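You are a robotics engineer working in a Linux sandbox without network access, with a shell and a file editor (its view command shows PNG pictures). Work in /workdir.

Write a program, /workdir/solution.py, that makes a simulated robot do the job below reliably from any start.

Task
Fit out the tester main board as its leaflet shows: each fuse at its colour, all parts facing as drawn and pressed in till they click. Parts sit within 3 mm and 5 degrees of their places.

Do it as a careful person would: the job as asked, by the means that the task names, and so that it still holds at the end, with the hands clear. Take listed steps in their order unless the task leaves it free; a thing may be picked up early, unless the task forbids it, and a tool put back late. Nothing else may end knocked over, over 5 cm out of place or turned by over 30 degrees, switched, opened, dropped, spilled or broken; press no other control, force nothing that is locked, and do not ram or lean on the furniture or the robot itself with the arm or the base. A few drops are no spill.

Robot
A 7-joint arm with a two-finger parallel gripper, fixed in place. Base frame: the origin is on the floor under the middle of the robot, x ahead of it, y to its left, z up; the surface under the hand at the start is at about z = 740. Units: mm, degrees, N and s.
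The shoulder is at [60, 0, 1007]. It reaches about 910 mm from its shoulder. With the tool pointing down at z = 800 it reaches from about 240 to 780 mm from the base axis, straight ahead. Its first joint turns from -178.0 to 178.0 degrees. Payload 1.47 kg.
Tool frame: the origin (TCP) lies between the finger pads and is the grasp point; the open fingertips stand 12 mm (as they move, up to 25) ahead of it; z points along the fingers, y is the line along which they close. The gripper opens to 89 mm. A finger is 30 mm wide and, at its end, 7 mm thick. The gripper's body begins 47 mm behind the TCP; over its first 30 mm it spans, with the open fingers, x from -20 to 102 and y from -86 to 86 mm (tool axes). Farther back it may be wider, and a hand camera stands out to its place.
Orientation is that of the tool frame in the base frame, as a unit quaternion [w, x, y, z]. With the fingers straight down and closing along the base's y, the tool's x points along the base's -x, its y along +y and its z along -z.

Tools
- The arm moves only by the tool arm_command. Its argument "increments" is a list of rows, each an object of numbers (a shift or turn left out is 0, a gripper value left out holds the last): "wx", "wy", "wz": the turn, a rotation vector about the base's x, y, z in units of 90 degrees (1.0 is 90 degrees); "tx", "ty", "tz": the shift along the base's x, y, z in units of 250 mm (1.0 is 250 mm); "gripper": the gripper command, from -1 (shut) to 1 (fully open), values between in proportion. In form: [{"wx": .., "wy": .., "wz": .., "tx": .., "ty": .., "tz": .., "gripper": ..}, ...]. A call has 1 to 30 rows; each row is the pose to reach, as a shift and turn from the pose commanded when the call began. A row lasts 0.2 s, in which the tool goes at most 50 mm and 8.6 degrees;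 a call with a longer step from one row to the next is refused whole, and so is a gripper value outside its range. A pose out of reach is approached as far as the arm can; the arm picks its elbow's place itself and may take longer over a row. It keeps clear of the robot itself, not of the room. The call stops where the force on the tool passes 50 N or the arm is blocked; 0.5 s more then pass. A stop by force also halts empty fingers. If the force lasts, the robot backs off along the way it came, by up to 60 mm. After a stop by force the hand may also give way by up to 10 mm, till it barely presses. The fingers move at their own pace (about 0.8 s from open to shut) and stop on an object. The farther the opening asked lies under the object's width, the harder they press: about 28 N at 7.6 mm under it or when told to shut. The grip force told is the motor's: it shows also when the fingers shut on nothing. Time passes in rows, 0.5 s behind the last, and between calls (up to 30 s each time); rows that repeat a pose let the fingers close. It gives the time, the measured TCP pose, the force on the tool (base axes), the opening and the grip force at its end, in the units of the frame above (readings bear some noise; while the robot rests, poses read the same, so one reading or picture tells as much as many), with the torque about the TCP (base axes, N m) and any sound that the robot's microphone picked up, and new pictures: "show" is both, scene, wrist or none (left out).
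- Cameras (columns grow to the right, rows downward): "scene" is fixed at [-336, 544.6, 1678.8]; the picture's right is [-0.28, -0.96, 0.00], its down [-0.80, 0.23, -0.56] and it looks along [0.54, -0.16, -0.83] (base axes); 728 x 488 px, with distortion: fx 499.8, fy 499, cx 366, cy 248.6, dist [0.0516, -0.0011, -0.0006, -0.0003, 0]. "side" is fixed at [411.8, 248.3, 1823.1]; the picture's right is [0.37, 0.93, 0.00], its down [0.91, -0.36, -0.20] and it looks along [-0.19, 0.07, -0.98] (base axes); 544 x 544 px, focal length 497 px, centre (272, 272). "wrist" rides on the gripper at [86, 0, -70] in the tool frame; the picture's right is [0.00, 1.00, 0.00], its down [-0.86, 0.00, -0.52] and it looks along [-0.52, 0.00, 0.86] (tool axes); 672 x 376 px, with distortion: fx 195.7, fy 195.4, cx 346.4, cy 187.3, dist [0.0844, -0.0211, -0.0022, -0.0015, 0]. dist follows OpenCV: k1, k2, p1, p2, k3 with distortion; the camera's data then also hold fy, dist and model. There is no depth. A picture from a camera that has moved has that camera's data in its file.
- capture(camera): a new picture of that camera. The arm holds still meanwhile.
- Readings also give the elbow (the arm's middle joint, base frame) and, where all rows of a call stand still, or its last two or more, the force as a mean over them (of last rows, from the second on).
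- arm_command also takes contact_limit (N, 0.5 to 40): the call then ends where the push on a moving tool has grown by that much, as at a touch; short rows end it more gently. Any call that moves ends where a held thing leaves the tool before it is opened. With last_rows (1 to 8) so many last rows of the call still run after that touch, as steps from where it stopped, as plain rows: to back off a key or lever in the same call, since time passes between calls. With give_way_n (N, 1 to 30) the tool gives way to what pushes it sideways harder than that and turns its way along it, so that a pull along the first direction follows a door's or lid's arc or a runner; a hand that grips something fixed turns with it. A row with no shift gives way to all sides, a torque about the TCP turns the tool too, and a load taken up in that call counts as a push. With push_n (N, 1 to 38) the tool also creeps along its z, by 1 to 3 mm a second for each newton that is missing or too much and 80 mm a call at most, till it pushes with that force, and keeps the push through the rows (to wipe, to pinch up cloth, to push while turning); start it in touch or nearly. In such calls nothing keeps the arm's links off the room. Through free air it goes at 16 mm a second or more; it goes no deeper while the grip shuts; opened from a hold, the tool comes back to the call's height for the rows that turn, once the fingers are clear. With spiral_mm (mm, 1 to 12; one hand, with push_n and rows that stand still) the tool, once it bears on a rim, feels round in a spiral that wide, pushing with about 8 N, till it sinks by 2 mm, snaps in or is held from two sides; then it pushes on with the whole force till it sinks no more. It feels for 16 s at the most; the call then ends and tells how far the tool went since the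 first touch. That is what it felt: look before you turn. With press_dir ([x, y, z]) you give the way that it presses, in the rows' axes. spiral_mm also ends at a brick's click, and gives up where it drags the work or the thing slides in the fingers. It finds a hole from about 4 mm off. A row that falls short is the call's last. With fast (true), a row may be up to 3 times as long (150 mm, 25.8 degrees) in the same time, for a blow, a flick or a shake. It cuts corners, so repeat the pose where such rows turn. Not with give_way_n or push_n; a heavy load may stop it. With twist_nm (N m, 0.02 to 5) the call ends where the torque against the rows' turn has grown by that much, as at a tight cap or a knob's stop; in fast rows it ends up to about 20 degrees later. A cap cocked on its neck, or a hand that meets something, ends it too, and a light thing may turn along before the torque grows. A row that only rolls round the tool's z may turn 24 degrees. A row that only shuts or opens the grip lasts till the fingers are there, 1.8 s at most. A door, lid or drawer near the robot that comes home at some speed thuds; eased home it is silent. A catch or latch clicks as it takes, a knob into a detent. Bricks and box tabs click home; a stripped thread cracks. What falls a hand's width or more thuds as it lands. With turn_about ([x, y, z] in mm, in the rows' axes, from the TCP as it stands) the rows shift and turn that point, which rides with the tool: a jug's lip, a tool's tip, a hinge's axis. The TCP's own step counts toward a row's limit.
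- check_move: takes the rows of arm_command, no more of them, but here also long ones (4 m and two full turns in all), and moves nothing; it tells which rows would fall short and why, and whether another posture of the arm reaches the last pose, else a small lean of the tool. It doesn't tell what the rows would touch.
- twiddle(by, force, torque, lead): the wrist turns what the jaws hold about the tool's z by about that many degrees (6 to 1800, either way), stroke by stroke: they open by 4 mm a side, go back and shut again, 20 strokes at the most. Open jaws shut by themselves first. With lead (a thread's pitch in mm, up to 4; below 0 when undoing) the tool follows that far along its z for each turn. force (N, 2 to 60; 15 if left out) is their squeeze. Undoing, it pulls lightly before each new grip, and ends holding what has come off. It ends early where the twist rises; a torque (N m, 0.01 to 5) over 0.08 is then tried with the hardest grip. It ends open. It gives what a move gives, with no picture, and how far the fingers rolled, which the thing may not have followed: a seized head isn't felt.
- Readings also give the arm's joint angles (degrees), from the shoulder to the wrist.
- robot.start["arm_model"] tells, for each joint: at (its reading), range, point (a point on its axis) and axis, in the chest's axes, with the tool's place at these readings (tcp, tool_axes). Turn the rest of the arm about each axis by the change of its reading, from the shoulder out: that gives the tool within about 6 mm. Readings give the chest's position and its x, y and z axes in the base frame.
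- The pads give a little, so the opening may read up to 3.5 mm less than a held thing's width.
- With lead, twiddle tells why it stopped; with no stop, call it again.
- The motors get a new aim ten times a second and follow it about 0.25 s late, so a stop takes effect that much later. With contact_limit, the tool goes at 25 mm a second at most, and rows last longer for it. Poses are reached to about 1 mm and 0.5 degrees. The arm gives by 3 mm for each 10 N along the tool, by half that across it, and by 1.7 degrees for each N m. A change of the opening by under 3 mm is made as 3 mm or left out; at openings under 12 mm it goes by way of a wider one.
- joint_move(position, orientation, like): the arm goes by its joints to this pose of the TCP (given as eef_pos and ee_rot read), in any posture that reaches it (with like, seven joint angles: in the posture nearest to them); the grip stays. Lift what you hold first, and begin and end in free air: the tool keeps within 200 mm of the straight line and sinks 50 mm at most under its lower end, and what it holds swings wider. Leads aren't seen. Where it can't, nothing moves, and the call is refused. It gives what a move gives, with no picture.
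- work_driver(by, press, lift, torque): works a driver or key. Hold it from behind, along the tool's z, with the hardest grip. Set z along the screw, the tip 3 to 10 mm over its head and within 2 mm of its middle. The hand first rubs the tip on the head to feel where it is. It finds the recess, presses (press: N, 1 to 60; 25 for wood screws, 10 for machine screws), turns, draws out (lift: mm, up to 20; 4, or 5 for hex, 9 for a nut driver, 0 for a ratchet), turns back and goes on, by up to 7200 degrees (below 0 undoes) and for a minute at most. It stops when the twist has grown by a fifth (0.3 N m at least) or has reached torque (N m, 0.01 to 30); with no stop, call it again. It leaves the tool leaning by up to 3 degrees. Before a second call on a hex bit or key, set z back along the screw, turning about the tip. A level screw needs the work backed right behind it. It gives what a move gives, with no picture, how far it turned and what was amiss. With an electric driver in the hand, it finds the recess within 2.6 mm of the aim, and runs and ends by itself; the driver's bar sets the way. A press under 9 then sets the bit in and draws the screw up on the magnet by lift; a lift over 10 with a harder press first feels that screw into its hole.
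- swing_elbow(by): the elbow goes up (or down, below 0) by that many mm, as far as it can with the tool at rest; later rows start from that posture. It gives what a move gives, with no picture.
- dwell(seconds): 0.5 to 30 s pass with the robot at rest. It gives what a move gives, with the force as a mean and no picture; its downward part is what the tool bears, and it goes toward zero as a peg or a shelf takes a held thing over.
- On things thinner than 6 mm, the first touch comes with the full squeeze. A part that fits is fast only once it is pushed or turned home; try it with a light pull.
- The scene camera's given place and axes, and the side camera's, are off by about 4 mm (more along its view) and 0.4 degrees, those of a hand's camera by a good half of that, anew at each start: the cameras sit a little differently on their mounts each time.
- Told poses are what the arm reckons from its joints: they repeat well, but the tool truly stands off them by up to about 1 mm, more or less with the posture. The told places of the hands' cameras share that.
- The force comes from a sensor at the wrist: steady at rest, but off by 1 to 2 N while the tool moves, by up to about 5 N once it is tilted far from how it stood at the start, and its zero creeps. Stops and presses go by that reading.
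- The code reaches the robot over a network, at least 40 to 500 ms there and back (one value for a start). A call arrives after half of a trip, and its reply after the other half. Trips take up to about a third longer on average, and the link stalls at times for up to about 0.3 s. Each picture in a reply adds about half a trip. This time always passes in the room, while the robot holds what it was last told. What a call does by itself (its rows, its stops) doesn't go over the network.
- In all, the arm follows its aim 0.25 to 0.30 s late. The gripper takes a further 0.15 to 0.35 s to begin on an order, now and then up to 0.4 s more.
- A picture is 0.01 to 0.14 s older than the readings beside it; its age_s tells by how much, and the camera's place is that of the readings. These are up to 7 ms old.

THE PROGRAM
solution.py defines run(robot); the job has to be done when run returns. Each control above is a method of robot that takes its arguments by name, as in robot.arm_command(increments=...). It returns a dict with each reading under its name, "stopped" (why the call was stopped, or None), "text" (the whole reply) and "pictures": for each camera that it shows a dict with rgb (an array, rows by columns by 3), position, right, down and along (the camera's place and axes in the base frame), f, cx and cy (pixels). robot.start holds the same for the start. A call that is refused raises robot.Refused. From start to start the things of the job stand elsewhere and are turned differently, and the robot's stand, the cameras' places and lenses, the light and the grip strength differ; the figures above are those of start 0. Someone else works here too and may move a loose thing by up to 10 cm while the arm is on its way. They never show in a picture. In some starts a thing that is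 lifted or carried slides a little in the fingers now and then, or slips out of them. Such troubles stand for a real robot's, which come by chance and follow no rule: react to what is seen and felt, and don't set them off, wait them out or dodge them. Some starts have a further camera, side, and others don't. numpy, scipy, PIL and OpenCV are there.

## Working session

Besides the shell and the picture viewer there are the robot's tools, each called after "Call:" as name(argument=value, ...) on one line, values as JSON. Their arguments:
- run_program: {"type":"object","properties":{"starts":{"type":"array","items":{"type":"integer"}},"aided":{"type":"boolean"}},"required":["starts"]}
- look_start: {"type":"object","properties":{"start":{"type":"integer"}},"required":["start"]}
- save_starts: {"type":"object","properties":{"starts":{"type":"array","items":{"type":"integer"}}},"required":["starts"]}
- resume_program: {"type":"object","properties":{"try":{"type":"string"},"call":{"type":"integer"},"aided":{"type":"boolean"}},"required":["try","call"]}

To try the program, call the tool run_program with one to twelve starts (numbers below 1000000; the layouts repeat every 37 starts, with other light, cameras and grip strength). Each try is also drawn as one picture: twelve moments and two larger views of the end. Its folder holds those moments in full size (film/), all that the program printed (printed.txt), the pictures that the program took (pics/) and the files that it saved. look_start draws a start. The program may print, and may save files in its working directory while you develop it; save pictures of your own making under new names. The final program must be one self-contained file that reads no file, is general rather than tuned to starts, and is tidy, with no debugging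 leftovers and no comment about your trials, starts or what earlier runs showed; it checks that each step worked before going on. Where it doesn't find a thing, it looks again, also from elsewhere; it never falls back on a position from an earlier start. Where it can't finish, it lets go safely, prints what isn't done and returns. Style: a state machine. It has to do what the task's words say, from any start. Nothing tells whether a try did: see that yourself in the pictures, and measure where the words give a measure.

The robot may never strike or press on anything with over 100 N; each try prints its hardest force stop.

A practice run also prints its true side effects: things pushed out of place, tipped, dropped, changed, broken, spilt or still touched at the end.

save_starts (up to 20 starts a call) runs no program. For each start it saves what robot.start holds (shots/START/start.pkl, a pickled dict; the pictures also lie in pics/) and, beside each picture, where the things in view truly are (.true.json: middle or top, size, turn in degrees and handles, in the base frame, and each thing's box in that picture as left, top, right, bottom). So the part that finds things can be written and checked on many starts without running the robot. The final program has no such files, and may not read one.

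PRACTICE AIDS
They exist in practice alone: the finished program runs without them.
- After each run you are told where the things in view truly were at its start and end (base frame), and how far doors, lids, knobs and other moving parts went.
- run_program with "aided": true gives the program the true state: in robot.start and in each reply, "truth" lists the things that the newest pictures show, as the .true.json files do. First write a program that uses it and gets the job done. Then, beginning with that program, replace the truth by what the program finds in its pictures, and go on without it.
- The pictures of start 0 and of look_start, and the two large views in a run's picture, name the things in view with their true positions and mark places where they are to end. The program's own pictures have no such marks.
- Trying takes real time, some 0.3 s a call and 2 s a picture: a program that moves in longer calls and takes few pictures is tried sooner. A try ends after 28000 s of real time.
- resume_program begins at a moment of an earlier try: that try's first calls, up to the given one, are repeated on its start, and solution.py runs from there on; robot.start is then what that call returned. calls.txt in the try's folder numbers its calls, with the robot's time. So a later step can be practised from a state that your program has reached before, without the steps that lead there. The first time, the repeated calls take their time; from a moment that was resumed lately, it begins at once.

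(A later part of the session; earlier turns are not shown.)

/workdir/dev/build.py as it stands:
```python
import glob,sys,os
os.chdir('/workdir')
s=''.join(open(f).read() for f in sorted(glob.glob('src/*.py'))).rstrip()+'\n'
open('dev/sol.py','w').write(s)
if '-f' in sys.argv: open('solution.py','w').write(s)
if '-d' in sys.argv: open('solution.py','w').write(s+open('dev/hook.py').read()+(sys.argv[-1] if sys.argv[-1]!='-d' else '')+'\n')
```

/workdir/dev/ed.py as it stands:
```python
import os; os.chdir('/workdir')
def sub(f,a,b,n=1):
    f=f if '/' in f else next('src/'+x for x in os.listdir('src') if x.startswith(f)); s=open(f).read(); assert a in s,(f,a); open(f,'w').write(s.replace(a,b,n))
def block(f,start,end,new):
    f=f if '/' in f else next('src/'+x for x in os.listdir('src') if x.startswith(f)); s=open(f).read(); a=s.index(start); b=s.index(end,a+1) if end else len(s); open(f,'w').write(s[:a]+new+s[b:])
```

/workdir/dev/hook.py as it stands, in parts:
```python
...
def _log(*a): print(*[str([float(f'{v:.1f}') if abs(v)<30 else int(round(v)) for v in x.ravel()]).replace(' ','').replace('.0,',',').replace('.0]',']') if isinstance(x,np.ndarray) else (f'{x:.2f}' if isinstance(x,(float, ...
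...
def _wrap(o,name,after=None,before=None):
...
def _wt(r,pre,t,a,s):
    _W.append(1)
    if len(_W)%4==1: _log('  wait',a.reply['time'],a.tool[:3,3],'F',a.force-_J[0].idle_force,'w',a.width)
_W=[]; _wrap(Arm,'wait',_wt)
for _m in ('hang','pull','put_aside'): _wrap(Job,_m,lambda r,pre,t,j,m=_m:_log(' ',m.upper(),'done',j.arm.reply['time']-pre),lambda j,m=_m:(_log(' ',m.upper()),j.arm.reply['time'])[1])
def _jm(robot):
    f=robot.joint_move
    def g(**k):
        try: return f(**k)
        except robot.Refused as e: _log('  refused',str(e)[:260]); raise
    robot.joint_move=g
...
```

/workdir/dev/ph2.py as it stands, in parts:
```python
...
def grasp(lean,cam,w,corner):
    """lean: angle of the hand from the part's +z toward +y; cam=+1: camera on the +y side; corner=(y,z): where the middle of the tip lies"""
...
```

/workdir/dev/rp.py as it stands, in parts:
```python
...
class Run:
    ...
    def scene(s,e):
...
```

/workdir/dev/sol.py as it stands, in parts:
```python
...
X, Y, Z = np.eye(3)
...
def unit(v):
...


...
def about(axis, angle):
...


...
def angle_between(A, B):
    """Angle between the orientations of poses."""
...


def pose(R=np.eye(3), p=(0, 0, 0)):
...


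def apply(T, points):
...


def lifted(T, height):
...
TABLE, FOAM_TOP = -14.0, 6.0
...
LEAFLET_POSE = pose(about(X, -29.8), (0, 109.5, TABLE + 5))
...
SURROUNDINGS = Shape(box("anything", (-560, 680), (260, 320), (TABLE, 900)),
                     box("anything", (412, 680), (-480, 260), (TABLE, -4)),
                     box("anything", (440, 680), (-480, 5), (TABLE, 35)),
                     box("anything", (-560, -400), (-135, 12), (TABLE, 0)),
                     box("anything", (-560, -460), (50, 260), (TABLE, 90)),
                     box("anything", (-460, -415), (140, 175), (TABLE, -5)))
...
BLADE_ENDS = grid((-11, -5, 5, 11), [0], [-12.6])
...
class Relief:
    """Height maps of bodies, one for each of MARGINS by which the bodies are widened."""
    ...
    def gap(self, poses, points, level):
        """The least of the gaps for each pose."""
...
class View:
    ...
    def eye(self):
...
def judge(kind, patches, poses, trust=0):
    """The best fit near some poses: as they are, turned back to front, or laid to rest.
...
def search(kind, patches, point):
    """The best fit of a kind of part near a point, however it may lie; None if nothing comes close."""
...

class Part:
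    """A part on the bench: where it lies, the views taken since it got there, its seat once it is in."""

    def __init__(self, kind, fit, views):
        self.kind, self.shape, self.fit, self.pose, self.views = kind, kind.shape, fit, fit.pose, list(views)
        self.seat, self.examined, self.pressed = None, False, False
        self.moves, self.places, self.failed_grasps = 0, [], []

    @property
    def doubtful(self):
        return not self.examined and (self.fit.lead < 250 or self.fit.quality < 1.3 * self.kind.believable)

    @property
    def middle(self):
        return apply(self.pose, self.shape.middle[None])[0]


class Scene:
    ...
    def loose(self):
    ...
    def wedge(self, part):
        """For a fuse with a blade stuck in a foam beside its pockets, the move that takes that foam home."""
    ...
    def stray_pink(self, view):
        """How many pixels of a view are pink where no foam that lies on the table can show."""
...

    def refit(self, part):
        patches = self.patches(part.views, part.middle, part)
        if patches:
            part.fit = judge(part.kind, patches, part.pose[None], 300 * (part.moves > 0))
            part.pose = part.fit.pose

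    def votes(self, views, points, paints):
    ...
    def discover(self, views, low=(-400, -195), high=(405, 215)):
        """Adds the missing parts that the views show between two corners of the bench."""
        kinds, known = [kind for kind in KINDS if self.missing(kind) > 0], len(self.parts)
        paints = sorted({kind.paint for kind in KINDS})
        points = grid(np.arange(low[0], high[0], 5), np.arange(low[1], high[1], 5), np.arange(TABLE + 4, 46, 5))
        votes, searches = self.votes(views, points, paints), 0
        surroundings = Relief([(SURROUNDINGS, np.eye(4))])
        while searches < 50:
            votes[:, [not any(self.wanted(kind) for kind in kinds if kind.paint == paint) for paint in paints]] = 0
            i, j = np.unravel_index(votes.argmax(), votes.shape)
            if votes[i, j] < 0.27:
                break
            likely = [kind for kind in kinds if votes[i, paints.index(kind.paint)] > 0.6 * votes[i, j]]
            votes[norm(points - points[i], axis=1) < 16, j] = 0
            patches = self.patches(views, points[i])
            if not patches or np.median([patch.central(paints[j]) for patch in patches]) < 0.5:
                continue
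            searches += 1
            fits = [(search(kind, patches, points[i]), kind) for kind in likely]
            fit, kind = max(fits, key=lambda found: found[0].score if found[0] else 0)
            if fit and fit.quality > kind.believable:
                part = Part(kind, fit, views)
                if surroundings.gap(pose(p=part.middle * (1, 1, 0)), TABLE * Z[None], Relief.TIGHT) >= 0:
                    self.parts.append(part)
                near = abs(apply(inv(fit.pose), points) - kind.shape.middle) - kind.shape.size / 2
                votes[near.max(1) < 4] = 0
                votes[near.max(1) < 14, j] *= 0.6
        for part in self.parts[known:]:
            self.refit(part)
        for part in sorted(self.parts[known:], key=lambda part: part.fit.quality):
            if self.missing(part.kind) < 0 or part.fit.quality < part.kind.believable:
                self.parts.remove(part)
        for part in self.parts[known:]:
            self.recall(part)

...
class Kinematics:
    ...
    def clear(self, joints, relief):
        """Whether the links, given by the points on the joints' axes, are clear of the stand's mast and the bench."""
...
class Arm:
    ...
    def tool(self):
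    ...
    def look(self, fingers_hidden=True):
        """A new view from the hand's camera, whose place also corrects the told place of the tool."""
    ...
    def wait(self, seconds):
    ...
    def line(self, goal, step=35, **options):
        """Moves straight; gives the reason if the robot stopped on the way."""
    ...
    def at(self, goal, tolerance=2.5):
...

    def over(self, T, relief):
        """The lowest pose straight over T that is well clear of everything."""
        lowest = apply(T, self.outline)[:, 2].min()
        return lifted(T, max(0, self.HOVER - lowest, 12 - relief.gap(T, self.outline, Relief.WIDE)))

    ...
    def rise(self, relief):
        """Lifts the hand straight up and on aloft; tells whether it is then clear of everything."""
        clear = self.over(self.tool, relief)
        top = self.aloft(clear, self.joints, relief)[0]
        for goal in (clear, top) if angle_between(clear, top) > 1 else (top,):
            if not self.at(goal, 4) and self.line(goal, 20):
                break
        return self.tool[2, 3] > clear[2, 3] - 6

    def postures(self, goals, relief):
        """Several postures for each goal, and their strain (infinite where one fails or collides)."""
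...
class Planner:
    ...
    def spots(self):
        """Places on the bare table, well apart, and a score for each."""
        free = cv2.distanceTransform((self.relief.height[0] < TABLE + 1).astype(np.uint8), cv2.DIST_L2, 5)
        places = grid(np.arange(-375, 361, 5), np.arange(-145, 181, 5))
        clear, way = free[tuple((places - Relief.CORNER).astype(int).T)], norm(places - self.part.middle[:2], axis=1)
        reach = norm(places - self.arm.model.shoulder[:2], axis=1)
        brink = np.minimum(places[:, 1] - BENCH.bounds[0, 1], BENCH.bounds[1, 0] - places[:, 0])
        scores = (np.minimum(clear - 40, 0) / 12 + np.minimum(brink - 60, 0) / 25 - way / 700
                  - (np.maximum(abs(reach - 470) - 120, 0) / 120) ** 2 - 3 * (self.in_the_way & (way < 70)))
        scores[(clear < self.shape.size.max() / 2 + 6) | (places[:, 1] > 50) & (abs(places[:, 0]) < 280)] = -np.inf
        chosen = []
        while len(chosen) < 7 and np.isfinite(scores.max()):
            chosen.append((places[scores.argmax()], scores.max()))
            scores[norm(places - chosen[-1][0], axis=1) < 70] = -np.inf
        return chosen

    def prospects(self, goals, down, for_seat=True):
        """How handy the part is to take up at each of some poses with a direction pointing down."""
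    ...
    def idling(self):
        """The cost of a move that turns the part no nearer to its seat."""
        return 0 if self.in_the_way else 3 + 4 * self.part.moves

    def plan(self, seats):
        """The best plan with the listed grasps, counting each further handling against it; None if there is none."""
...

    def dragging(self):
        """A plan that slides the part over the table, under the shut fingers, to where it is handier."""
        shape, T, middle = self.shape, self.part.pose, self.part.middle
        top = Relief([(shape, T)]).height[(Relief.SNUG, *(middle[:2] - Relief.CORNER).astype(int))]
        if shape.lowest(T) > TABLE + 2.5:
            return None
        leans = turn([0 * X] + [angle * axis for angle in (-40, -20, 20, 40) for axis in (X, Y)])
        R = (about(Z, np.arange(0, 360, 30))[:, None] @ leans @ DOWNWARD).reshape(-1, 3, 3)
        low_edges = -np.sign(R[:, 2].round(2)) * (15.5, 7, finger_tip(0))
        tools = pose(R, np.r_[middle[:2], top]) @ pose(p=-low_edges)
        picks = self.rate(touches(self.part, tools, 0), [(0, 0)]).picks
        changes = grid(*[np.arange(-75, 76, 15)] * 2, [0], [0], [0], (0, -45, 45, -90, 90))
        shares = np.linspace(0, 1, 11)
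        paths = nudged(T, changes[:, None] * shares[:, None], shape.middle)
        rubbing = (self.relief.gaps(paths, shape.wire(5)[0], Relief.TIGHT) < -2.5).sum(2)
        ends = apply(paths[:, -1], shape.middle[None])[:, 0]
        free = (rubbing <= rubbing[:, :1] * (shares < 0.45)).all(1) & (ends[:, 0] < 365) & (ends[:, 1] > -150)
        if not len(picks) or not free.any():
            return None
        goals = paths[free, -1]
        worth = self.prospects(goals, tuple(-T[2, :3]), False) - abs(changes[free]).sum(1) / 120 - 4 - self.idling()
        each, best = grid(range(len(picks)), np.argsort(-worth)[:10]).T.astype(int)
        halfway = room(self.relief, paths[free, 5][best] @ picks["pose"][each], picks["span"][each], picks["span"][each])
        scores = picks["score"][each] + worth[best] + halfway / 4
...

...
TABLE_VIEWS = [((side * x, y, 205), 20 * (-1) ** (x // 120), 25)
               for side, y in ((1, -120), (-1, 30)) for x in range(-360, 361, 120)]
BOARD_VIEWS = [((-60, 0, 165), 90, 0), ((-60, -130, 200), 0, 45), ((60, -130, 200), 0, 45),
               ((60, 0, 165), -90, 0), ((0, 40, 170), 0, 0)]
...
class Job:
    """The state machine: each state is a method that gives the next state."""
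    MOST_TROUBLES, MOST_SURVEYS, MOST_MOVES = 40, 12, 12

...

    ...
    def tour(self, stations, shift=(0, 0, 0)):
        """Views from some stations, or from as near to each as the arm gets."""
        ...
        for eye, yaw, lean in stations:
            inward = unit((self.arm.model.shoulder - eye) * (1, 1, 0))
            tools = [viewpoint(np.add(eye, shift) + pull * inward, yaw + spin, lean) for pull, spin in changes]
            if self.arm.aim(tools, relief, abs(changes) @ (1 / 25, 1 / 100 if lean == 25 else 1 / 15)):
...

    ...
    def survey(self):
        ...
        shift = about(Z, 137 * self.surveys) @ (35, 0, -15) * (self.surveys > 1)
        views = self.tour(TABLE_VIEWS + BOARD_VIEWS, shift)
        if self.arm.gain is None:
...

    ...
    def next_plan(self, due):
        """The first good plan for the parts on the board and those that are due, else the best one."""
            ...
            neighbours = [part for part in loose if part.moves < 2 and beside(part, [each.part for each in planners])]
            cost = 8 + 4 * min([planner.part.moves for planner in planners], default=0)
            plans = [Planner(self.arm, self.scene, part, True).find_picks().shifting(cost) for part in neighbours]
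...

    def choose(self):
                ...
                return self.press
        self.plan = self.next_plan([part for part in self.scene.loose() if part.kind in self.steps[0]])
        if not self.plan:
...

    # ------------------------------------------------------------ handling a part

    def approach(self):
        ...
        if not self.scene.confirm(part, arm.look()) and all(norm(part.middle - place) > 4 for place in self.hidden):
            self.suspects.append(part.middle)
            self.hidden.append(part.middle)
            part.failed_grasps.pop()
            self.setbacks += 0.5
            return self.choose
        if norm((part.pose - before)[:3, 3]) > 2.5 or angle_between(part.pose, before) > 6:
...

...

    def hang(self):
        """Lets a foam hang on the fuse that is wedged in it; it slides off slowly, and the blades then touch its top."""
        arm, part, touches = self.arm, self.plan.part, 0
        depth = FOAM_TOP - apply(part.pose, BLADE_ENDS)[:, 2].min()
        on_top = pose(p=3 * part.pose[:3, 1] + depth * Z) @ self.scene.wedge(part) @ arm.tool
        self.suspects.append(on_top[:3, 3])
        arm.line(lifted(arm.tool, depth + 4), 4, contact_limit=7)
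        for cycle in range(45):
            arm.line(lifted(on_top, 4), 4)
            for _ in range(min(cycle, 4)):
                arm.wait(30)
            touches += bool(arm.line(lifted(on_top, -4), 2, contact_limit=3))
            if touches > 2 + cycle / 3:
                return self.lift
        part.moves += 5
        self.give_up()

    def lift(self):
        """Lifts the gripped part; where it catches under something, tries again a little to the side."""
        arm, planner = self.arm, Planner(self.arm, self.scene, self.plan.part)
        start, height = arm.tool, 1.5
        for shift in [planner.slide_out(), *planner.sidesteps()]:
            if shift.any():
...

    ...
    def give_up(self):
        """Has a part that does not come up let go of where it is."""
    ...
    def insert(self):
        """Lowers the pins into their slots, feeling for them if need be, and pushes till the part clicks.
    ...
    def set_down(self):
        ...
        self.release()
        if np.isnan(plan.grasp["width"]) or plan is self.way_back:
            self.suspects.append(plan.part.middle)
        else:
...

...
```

View /tmp/a.png

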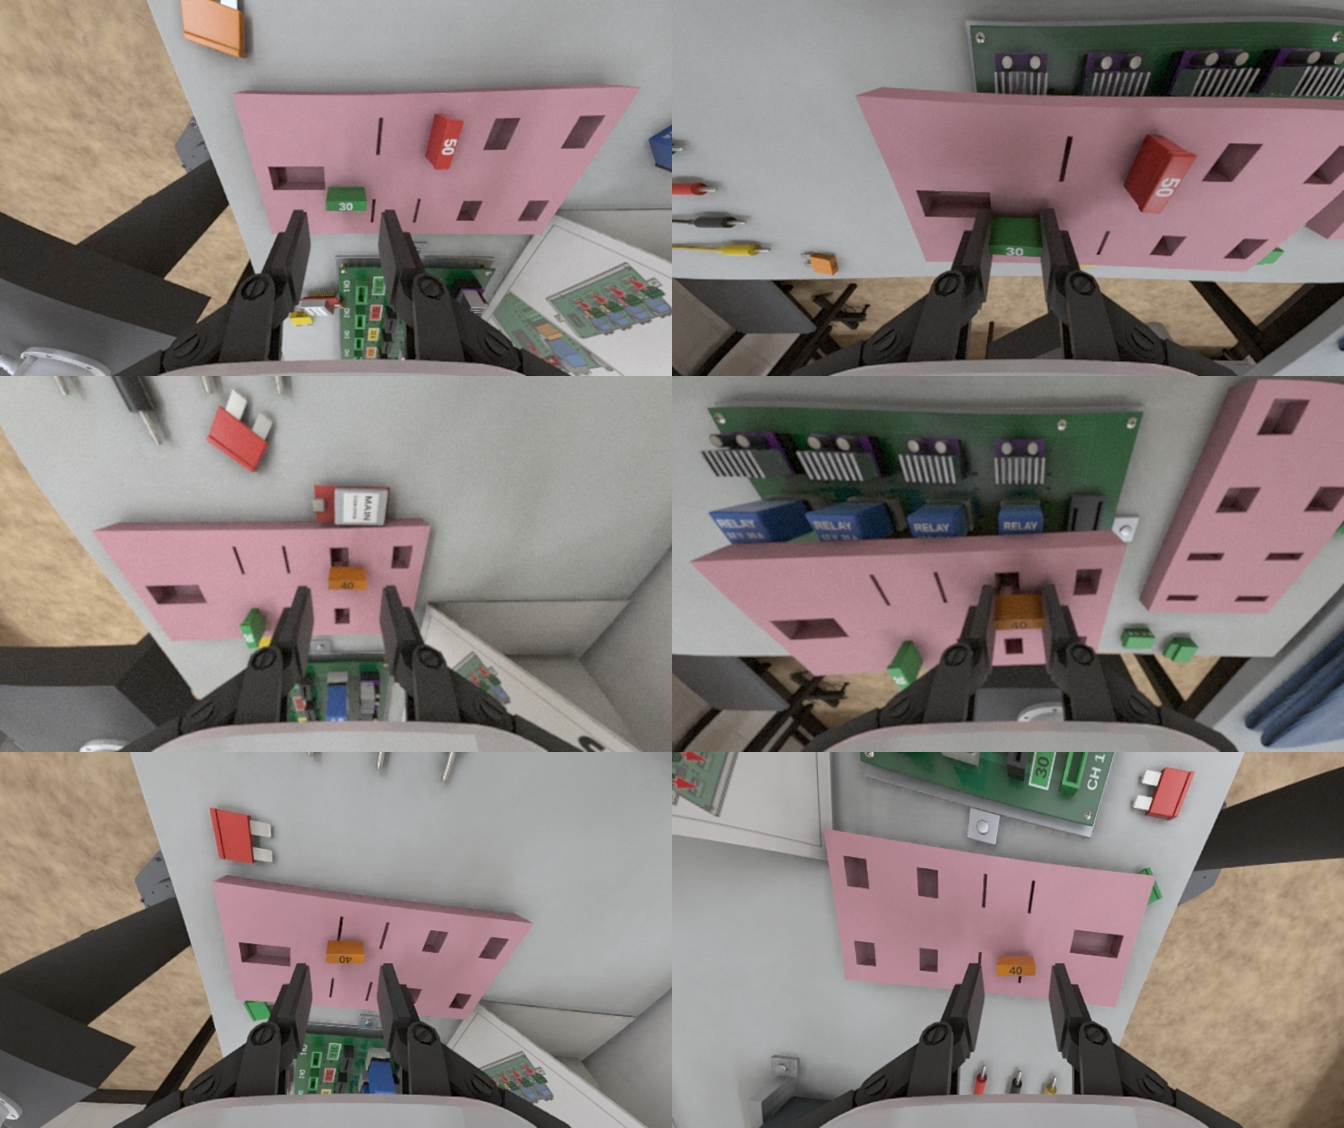

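```bash
cd /workdir; grep -n "" runs/040_start76/log.txt | sed -n '/PLAN controller/,$p' | grep -v "^[0-9]*:  seat\|refused\|swing" | cut -c1-165 | head -120
```

```text
176:[1601s] PLAN controller [-244,173,-5] up[0.0,0.0,1.0] x h0 +0 -40>-40 s-10.2 DRAG park[-289,158]up[0,0,1] cpu1 q 2.81 l 1973
177:  confirm 140 True [0.2,0.3,-0.3] q [2.7,2.7] a 1258
178:  EXAMINE [-290,157,-6.4] [141, 142, 143] cpu1 dropped [('controller', [-293.0, 159.0, -5.0], np.float64(-1.1))]
179:    new controller [-261,171,-1.2] [0.9,0,0.4] q 2.72 l 1637
180:[1642s] PLAN controller [-261,171,-1] up[0.9,0.0,0.4] y h0 +0 20>20 s-13.4 DRAG park[-260,158]up[1,0,0] cpu1
181:  confirm 144 True [-0.3,-0,0.4] q [2.6,2.6] a 1316
182:  EXAMINE [-260,156,-2.2] [145, 146, 147] cpu2 dropped [('controller', [-265.0, 162.0, -2.0], np.float64(0.7))]
183:    new controller [-267,170,-0.9] [1,0,-0.2] q 3.16 l 432
184:[1672s] PLAN controller [-267,170,-1] up[1.0,0.0,-0.2] y h0 +0 20>20 s-17.5 DRAG park[-266,156]up[1,0,0] cpu2
185:  confirm 148 True [0.1,0.2,0.3] q [2.3,2.3] a 1111
186:  EXAMINE [-268,154,-1.1] [149, 150, 151] cpu2 dropped [('controller', [-265.0, 158.0, -1.0], np.float64(0.6))]
187:    new controller [-268,168,-0.3] [1,0,-0.1] q 3.20 l 452
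188:[1707s] PLAN controller [-268,168,0] up[1.0,0.0,-0.1] z h0 +0 -20>-20 s-21.3 DRAG park[-282,155]up[1,0,0] cpu2
189:  confirm 152 True [-0.6,0.4,1] q [2.6,2.5] a 1061
190:  EXAMINE [-283,153,-1] [153, 154, 155] cpu1 dropped [('controller', [-283.0, 158.0, -1.0], np.float64(1.2))]
191:    new controller [-286,163,-4.7] [-0,0,-1] q 3.90 l 85
192:[1750s] PLAN controller [-286,163,-5] up[-0.0,0.0,-1.0] x h11 +8 -8>-7 s-23.4 park[-355,-125]up[0,0,-1] cpu2
193:[1757s] PLAN controller [-286,163,-5] up[-0.0,0.0,-1.0] SKEW x h12 +14 15>15 s-23.5 park[160,-125]up[0,0,-1] cpu2
194:[1760s] PLAN controller [-286,163,-5] up[-0.0,0.0,-1.0] x h0 +0 20>20 s-23.5 DRAG park[-301,163]up[0,0,-1] cpu2
195:[1764s] PLAN controller [-286,163,-5] up[-0.0,0.0,-1.0] SKEW x h12 +14 -15>-15 s-23.6 park[160,-125]up[0,0,-1] cpu2
196:  confirm 156 True [0.2,1.2,0.1] q [3.8,3.8] a 1277
197:  ease left 1.50 [-0.2,0.4,1.4] F [-0.6,0.2,-0.1] 
198:  PUT_ASIDE
199:  PUT_ASIDE done 0.00
200:  !! stopped in row 2: the held thing left the tool; the commanded pose is now the measured one [] [-287,161,62] w 12.10 F [-0.6,0.1,-0.8] [78,60,-3,53,-11,58,-1
201:  TROUBLE stopped while lifting [-287,161,62] w 12.10 stopped in row 2: the held thing left the tool; the commanded pose is now the measured one [78,60,-3,53,-11
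202:  TROUBLE the part slipped out of the fingers [-287,161,123] w 0.00  [78,57,-2,49,-11,66,-123]
203:  EXAMINE [-287,161,0] [157] cpu0 dropped []
204:    new controller [-282,154,29.5] [-0.1,-0.7,-0.7] q 2.95 l 152
205:  EXAMINE [160,-125,-2.3] [158, 159, 160] cpu1 dropped []
207:SURVEY 19 parts 17 cpu4 missing [] mount [3.8,-0.9,-0.4,-0.2,-0.2,-0]
208:[1891s] PLAN controller [-286,162,-3] up[-0.0,0.0,-1.0] SKEW x h12 +14 8>8 s-27.7 park[-85,-130]up[0,0,-1] cpu2
209:[1901s] PLAN controller [-286,162,-3] up[-0.0,0.0,-1.0] SKEW x h12 +14 -8>-8 s-27.8 park[-155,-125]up[0,0,-1] cpu2
210:  confirm 180 True [-0.1,0.9,0.1] q [4.4,4.3] a 1121
211:  PUT_ASIDE
212:  PUT_ASIDE done 0.00
213:  EXAMINE [-155,-125,-4.6] [181, 182, 183] cpu3 dropped [('controller', [-150.0, -124.0, -5.0], np.float64(1.1))]
214:    new controller [-142,-123,-4.7] [-0,-0,-1] q 3.95 l 160
215:[1943s] PLAN controller [-142,-123,-5] up[-0.0,-0.0,-1.0] y h5 +14 -37>44 s-4.6 park[159,-123]up[-1,0,0] cpu0
216:  confirm 184 True [0.6,-1.1,-0.2] q [2.7,2.7] a 1238
217:  inhand 185 [-0.7,-0.2,-0.6,0,0,0] c 1.94 e 0.66 a 853 w 54.10 [3,2.7,3]
218:[1975s] PLAN controller [160,-125,-1] up[-1.0,0.0,-0.2] y h6 +14 -31>48 s-1.8 park[330,-124]up[0,0,1] cpu1
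219:  confirm 186 True [-0.6,0.3,0.8] q [2.2,2.3] a 1372
220:  inhand 187 [-0.5,0,-0.5,0,0,0] c 0.54 e 0.62 a 1406 w 54.70 [2.2,1,2.3]
221:[2002s] PLAN controller [330,-125,-5] up[-0.0,0.0,1.0] x h13 +14 0>0 s4.0 IN 113 cpu0
222:  confirm 188 False [0,0,0] q [1.3,1.3] a 1203
223:  EXAMINE [330,-125,-4.7] [189, 190, 191] cpu2 dropped []
224:    [-2.3,4.1,-0,-0,0,0.8] controller [328,-121,-4.7] [0,0,1] q 2.48 l 1889
225:[2023s] PLAN controller [328,-121,-5] up[0.0,0.0,1.0] x h13 +14 0>0 s4.0 IN 113 cpu1
226:  confirm 192 True [-0.5,0.2,-0] q [2.2,2.2] a 1203
227:  TROUBLE the part slipped out of the fingers [133,11.6,133] w 0.00 the held thing left the tool; the commanded pose is now the measured one [35,12,2,115,-1,53,-
228:  EXAMINE [133,11.6,0] [193, 194, 195] cpu2 dropped []
229:    new controller [179,65,4] [-0,-0.4,-0.9] q 4.05 l 248
230:[2057s] PLAN controller [179,65,4] up[-0.0,-0.4,-0.9] x h7 +14 -6>15 s-41.4 park[330,-125]up[0,0,-1] cpu2
231:  EXAMINE [179,65,4] [196, 197, 198] cpu2 dropped []
232:    [-0.2,-0.1,0.1,-0.5,0.5,-0.1] controller [179,65,4.2] [-0,-0.3,-0.9] q 4.18 l 438
233:[2073s] PLAN controller [179,65,4] up[-0.0,-0.3,-0.9] x h7 +14 -6>15 s-41.4 park[330,-125]up[0,0,-1] cpu2
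234:  confirm 199 True [-0.1,0.5,0.3] q [4.1,4] a 1356
235:  inhand 200 [0.5,0.1,0.4,0,-0,0] c 2.57 e 0.66 a 1297 w 26.00 [4.3,4,4.8]
236:  ease left 7.69 [-0.2,0.6,7.7] F [-1.3,-0.1,-0.4] stopped in row 5: the force on the tool chang
237:[2101s] PLAN controller [330,-125,-5] up[-0.0,0.0,-1.0] y h5 +14 -15>66 s-7.0 park[330,-127]up[-1,0,0] cpu2
238:  confirm 201 True [-0.4,-0.2,-0.2] q [2.9,3] a 1257
241:  inhand 202 [-1,0.6,-1.4,0,1.2,0] c 1.59 e 0.66 a 1220 w 54.10 [2.2,1.9,3.2,2.8]
242:[2133s] PLAN controller [330,-125,-1] up[-1.0,0.0,-0.2] y h6 +14 -24>55 s-1.7 park[261,-131]up[0,0,1] cpu1
243:  confirm 203 False [0,0,0] q [1.5,1.6] a 1361
244:  inhand 204 [-0.3,-0.1,-0.3,-0,0,-0] c 0.91 e 0.65 a 1424 w 54.70 [2.6,1,2.8,2.3]
245:[2161s] PLAN None cpu0
246:SURVEY 19 parts 17 cpu3 missing [] mount [3.8,-0.9,-0.4,-0.2,-0.2,-0]
247:[2245s] PLAN None cpu0
248:SURVEY 19 parts 17 cpu3 missing [] mount [3.8,-0.9,-0.4,-0.2,-0.2,-0]
249:[2333s] PLAN None cpu0
266:END 2365.90 pictures 247 cpu 187.18 troubles 4
```

```bash
cd /workdir; export OMP_NUM_THREADS=1 OPENBLAS_NUM_THREADS=1
python3 - <<'E'
import sys; sys.path.insert(0,'dev')
from ed import *
# 1 discover / survey
sub('34','''class Part:
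''','''def can_lie_at(point):
    """Whether a part can have its middle at a point; those drawn on the leaflet seem to lie in or behind it."""
    x, y, _ = apply(inv(LEAFLET_POSE), point[None])[0]
    free = Relief([(SURROUNDINGS, np.eye(4))]).gap(pose(p=point * (1, 1, 0)), TABLE * Z[None], Relief.TIGHT) >= 0
    return free and (abs(x) > 195 or y < -3)


class Part:
''')
sub('34','''        surroundings = Relief([(SURROUNDINGS, np.eye(4))])
''','')
sub('34','if surroundings.gap(pose(p=part.middle * (1, 1, 0)), TABLE * Z[None], Relief.TIGHT) >= 0:','if can_lie_at(part.middle):')
sub('60','''BOARD_VIEWS =''','''CORNER_VIEWS = [((x, y, 190), 0, 50) for x, y in ((-350, 40), (-260, 70), (260, 70), (350, 40))]
BOARD_VIEWS =''')
sub('60','self.tour(TABLE_VIEWS + BOARD_VIEWS, shift)','self.tour(TABLE_VIEWS + CORNER_VIEWS + BOARD_VIEWS, shift)')
block('60','        self.plan = self.next_plan([part','    # ------------------------------------------------------------ handling','''        due = [part for part in self.scene.loose() if part.kind in self.steps[0]]
        self.plan = self.next_plan(due)
        unsure = [self.plan.part] * self.plan.part.doubtful if self.plan else [part for part in due if not part.examined]
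        for part in unsure:
            self.suspects.append(part.middle)
            part.examined = True
        if unsure:
            return self.choose
        if self.plan:
            return self.approach
        self.tries += 1
        if self.tries < 3:
            return self.survey
        self.steps, self.tries = self.steps[1:], 0
        return self.choose

''')
# 3
sub('60','= 40, 12, 12','= 40, 12, 20')
sub('50','3 + 4 * self.part.moves','3 + 4 * min(self.part.moves, 5)')
sub('60','cost = 8 + 4 * min([planner.part.moves for planner in planners], default=0)','cost = 8 + 4 * min([planner.part.moves for planner in planners] + [5]) * bool(planners)')
sub('50','np.arange(-145, 181, 5)','np.arange(-145, 141, 5)')
# 4
block('60','    def hang(self):','    def lift(self):','''    def hang(self):
        """Lets a foam hang on the fuse that is wedged in it, low over its own place, till it has slid off."""
        arm, part = self.arm, self.plan.part
        depth = FOAM_TOP - apply(part.pose, BLADE_ENDS)[:, 2].min()
        low = lifted(self.scene.wedge(part) @ arm.tool, depth + 4)
        self.suspects.append(low[:3, 3])
        arm.line(lifted(arm.tool, depth + 4), 4, contact_limit=7)
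        for cycle in range(45):
            arm.line(low, 4, contact_limit=7)
            for _ in range(min(cycle, 4)):
                arm.wait(30)
            if not any(self.foam_follows(lifted(low, height)) for height in (25, 45)):
                return self.carry
        part.moves += 8
        self.give_up()

    def foam_follows(self, goal):
        """Lifts the held fuse to a pose and sees whether a foam has left the table."""
        self.arm.line(goal, 4)
        return self.scene.stray_pink(self.arm.look()) > 2000

''')
sub('40','''        for goal in (clear, top) if angle_between(clear, top) > 1 else (top,):
            if not self.at(goal, 4) and self.line(goal, 20):
                break
        return''','''        for goal in (clear, top) if angle_between(clear, top) > 1 else (top,):
            if not self.at(goal, 4) and self.line(goal, 20):
                return False
        if self.tool[2, 3] < clear[2, 3] - 6:
            self.line(pose(p=30 * self.inward(clear[:3, 3])) @ clear, 6, contact_limit=7)
        return''')
sub('40','''    def over(self, T, relief):''','''    def inward(self, point):
        """The level direction from a point toward the shoulder."""
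        return unit((self.model.shoulder - point) * (1, 1, 0))

    def over(self, T, relief):''')
sub('60','''            inward = unit((self.arm.model.shoulder - eye) * (1, 1, 0))
''','''            inward = self.arm.inward(eye)
''')
# 5
sub('50','''        worth = self.prospects(goals, tuple(-T[2, :3]), False) - abs(changes[free]).sum(1) / 120 - 4 - self.idling()
''','''        worth = self.prospects(goals, tuple(-T[2, :3]), False) - abs(changes[free]).sum(1) / 120 - 4 - self.idling()
        worth -= 8 * np.maximum(self.tippiness(unit(changes[free, :3]), top) - 1, 0)
''')
sub('50','''    def dragging(self):''','''    def tippiness(self, ways, top):
        """For some level directions, the tilting torque of a drag at the part's top against what its base can take."""
        corners = apply(self.part.pose, self.shape.corners.reshape(-1, 3))
        base = (corners - self.part.middle)[corners[:, 2] < corners[:, 2].min() + 2.5]
        sides = about(Z, np.arange(0, 360, 10)) @ X
        return 0.7 * (top - TABLE) * (ways @ sides.T / np.maximum((base @ sides.T).max(0), 1)).max(1)

    def dragging(self):''')
# 6
sub('60','''> 6:
            part.failed_grasps.pop()
''','''> 6:
            self.suspects.append(part.middle)
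            part.failed_grasps.pop()
            self.setbacks += 0.25
''')
sub('60','if np.isnan(plan.grasp["width"]) or plan is self.way_back:\n            self.suspects.append(plan.part.middle)','if np.isnan(plan.grasp["width"]) or plan is self.way_back or not 1.5 < left < 6.5:\n            self.suspects.append(plan.part.middle)')
sub('34','''    def refit(self, part):
        patches = self.patches(part.views, part.middle, part)
        if patches:
            part.fit = judge(part.kind, patches, part.pose[None], 300 * (part.moves > 0))
            part.pose = part.fit.pose
''','''    def refit(self, part, toppled=False):
        """Fits a part to its views anew, if it may have toppled also in all other ways to lie."""
        patches = self.patches(part.views, part.middle, part)
        if patches:
            part.fit = judge(part.kind, patches, part.pose[None], 300 * (part.moves > 0))
            rival = toppled and search(part.kind, patches, part.middle)
            if rival and rival.score > part.fit.score + 100:
                part.fit = rival
            part.pose = part.fit.pose
''')
sub('34','''                self.refit(part)
                if part.fit.quality < 1.3''','''                self.refit(part, norm((part.middle - point)[:2]) < 25)
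                if part.fit.quality < 1.3''')
E
grep -h "ease left" runs/040_*/log.txt | cut -c1-60 | sort -k3 -n | awk '{print $3}' | tr '\n' ' '; python3 dev/build.py; cd dev; time python3 sim.py -6 2 14 20 12 2>&1 | cut -c1-150
```

```text
1.50 1.53 1.54 1.58 1.61 2.13 2.30 2.38 2.38 2.44 5.51 5.54 5.57 5.60 5.66 5.70 5.78 5.79 5.87 6.06 6.11 6.24 6.32 6.35 7.07 7.13 7.69 8.40 11.60 12.55 15.06 15.60 19.96 27.29 27.40 32.60 33.11 34.52 34.92 36.16 2 moves 35 cpu 32  []
     ellow fuse [-170,-21,-9] up[0.0,-1.0,-0.0] z h5 +8 -7>-8 s-6.4 park[-157,-121]up[0.0,-1.0,0.1]
     controller [-244,172,-5] up[0.0,0.0,1.0] x h0 +0 -40>-40 s-10.2 DRAG park[-274,127]up[0.0,0.0,1.0]
14 moves 37 cpu 43  []
     relay [-242,115,-3] up[0.0,1.0,-0.0] x h0 +0 0>0 s-7.8 DRAG park[-299,143]up[0.0,1.0,-0.0]
     relay [-287,145,-3] up[0.0,1.0,-0.0] x h18 +14 0>0 s-6.7 park[-368,-120]up[0.0,1.0,-0.0]
     relay [-355,-120,-3] up[0.0,1.0,-0.0] x h17 +14 -23>67 s0.1 park[-355,-120]up[0.0,0.0,1.0]
     relay [-355,-120,7] up[0.0,0.0,1.0] x h18 +14 0>0 s4.7 IN 60
     ellow fuse [-175,62,-11] up[0.0,1.0,0.1] x h6 +4 -26>-26 s-7.2 park[-353,64]up[0.0,1.0,0.1]
     ellow fuse [-365,130,-11] up[0.0,1.0,0.1] x h8 +14 57>-30 s-6.3 IN 4
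     inal block [372,-74,-7] up[0.0,1.0,-0.0] SKEW x h13 +8 0>0 s-6.9 park[325,141]up[0.0,1.0,0.0]
     inal block [162,84,-7] up[-0.0,1.0,0.0] z h0 +0 -20>-20 s-7.7 DRAG park[192,78]up[-0.0,1.0,0.0]
     inal block [192,84,-7] up[-0.0,1.0,0.0] x h14 +14 0>0 s-7.9 park[195,53]up[0.0,1.0,0.0]
     inal block [190,50,-7] up[0.0,1.0,-0.0] x h15 +14 0>0 s-10.8 park[196,-40]up[0.0,1.0,0.0]
     inal block [190,-40,-7] up[0.0,1.0,-0.0] x h15 +14 0>0 s-14.9 park[193,-45]up[0.0,1.0,0.0]
     inal block [190,-40,-7] up[0.0,1.0,0.0] x h11 +14 -30>60 s-1.4 park[265,-135]up[0.0,0.0,1.0]
     inal block [265,-135,0] up[0.0,0.0,1.0] x h16 +14 -8>-8 s4.3 IN 60
20 moves 37 cpu 34  []
     relay [-275,169,8] up[-0.0,-0.1,-1.0] SKEW y h18 +14 40>43 s-8.0 park[45,-130]up[-0.0,-0.0,-1.0]
     relay [45,-130,7] up[-0.0,-0.0,-1.0] x h16 +14 53>-37 s0.4 park[56,-124]up[0.0,-1.0,-0.0]
     relay [45,-130,-3] up[0.0,-1.0,-0.0] x h16 +14 -38>53 s0.5 park[45,-130]up[0.0,0.0,1.0]
     relay [45,-130,7] up[0.0,0.0,1.0] x h18 +14 -8>-8 s4.4 IN 4
     relay [-333,61,-3] up[0.0,1.0,-0.0] x h0 +0 20>20 s-8.0 DRAG park[-364,19]up[0.0,1.0,-0.0]
     relay [-363,31,-3] up[-0.0,1.0,-0.0] x h19 +14 -22>-22 s-7.5 park[-166,-131]up[0.0,1.0,-0.0]
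     relay [-155,-125,-3] up[0.0,1.0,-0.0] x h14 +14 45>-45 s0.4 park[-155,-125]up[0.0,0.0,1.0]
     relay [-155,-125,7] up[0.0,0.0,1.0] x h18 +14 -8>-8 s4.6 IN 60
12 moves 32 cpu 33  []
     controller [-90,95,8] up[0.9,-0.4,0.3] z h5 +8 41>60 s-12.8 park[280,142]up[1.0,0.0,-0.2]
real	2m22.690s
user	2m20.517s
sys	0m1.316s
```

```bash
cd /workdir; export OMP_NUM_THREADS=1 OPENBLAS_NUM_THREADS=1
python3 - <<'E'
import sys; sys.path.insert(0,'dev')
from ed import *
sub('40','''        for goal in (clear, top) if angle_between(clear, top) > 1 else (top,):
            if not self.at(goal, 4) and self.line(goal, 20):
                return False
        if self.tool[2, 3] < clear[2, 3] - 6:
''','''        legs = (clear, top) if angle_between(clear, top) > 1 else (top,)
        stopped = any(self.line(goal, 20) for goal in legs if not self.at(goal, 4))
        if not stopped and self.tool[2, 3] < clear[2, 3] - 6:
''')
sub('60',' + [5]) * bool(planners)',' + [5])')
sub('dev/hook.py','''def _jm(robot):''','''_wrap(Scene,'stray_pink',lambda r,pre,t,s,v:_log('  pink',v.n,int(r),_J[0].arm.tool[:3,3],_J[0].arm.reply['time']))
def _jm(robot):''')
sub('dev/hook.py',"    if len(_W)%4==1: _log","    if len(_W)%12==1: _log")
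E
python3 dev/build.py -d; python3 -m pyflakes dev/sol.py 2>/dev/null | head; python3 -c "
import ast;ast.parse(open('solution.py').read())"; rm -rf /tmp/src_ctx11; cp -r src /tmp/src_ctx11; df -h /workdir | tail -1; free -m | head -2
```

```text
/dev/vda        252G  5.2G   77G   7% /
               total        used        free      shared  buff/cache   available
Mem:            3984         361        3501          13         351        3623
```

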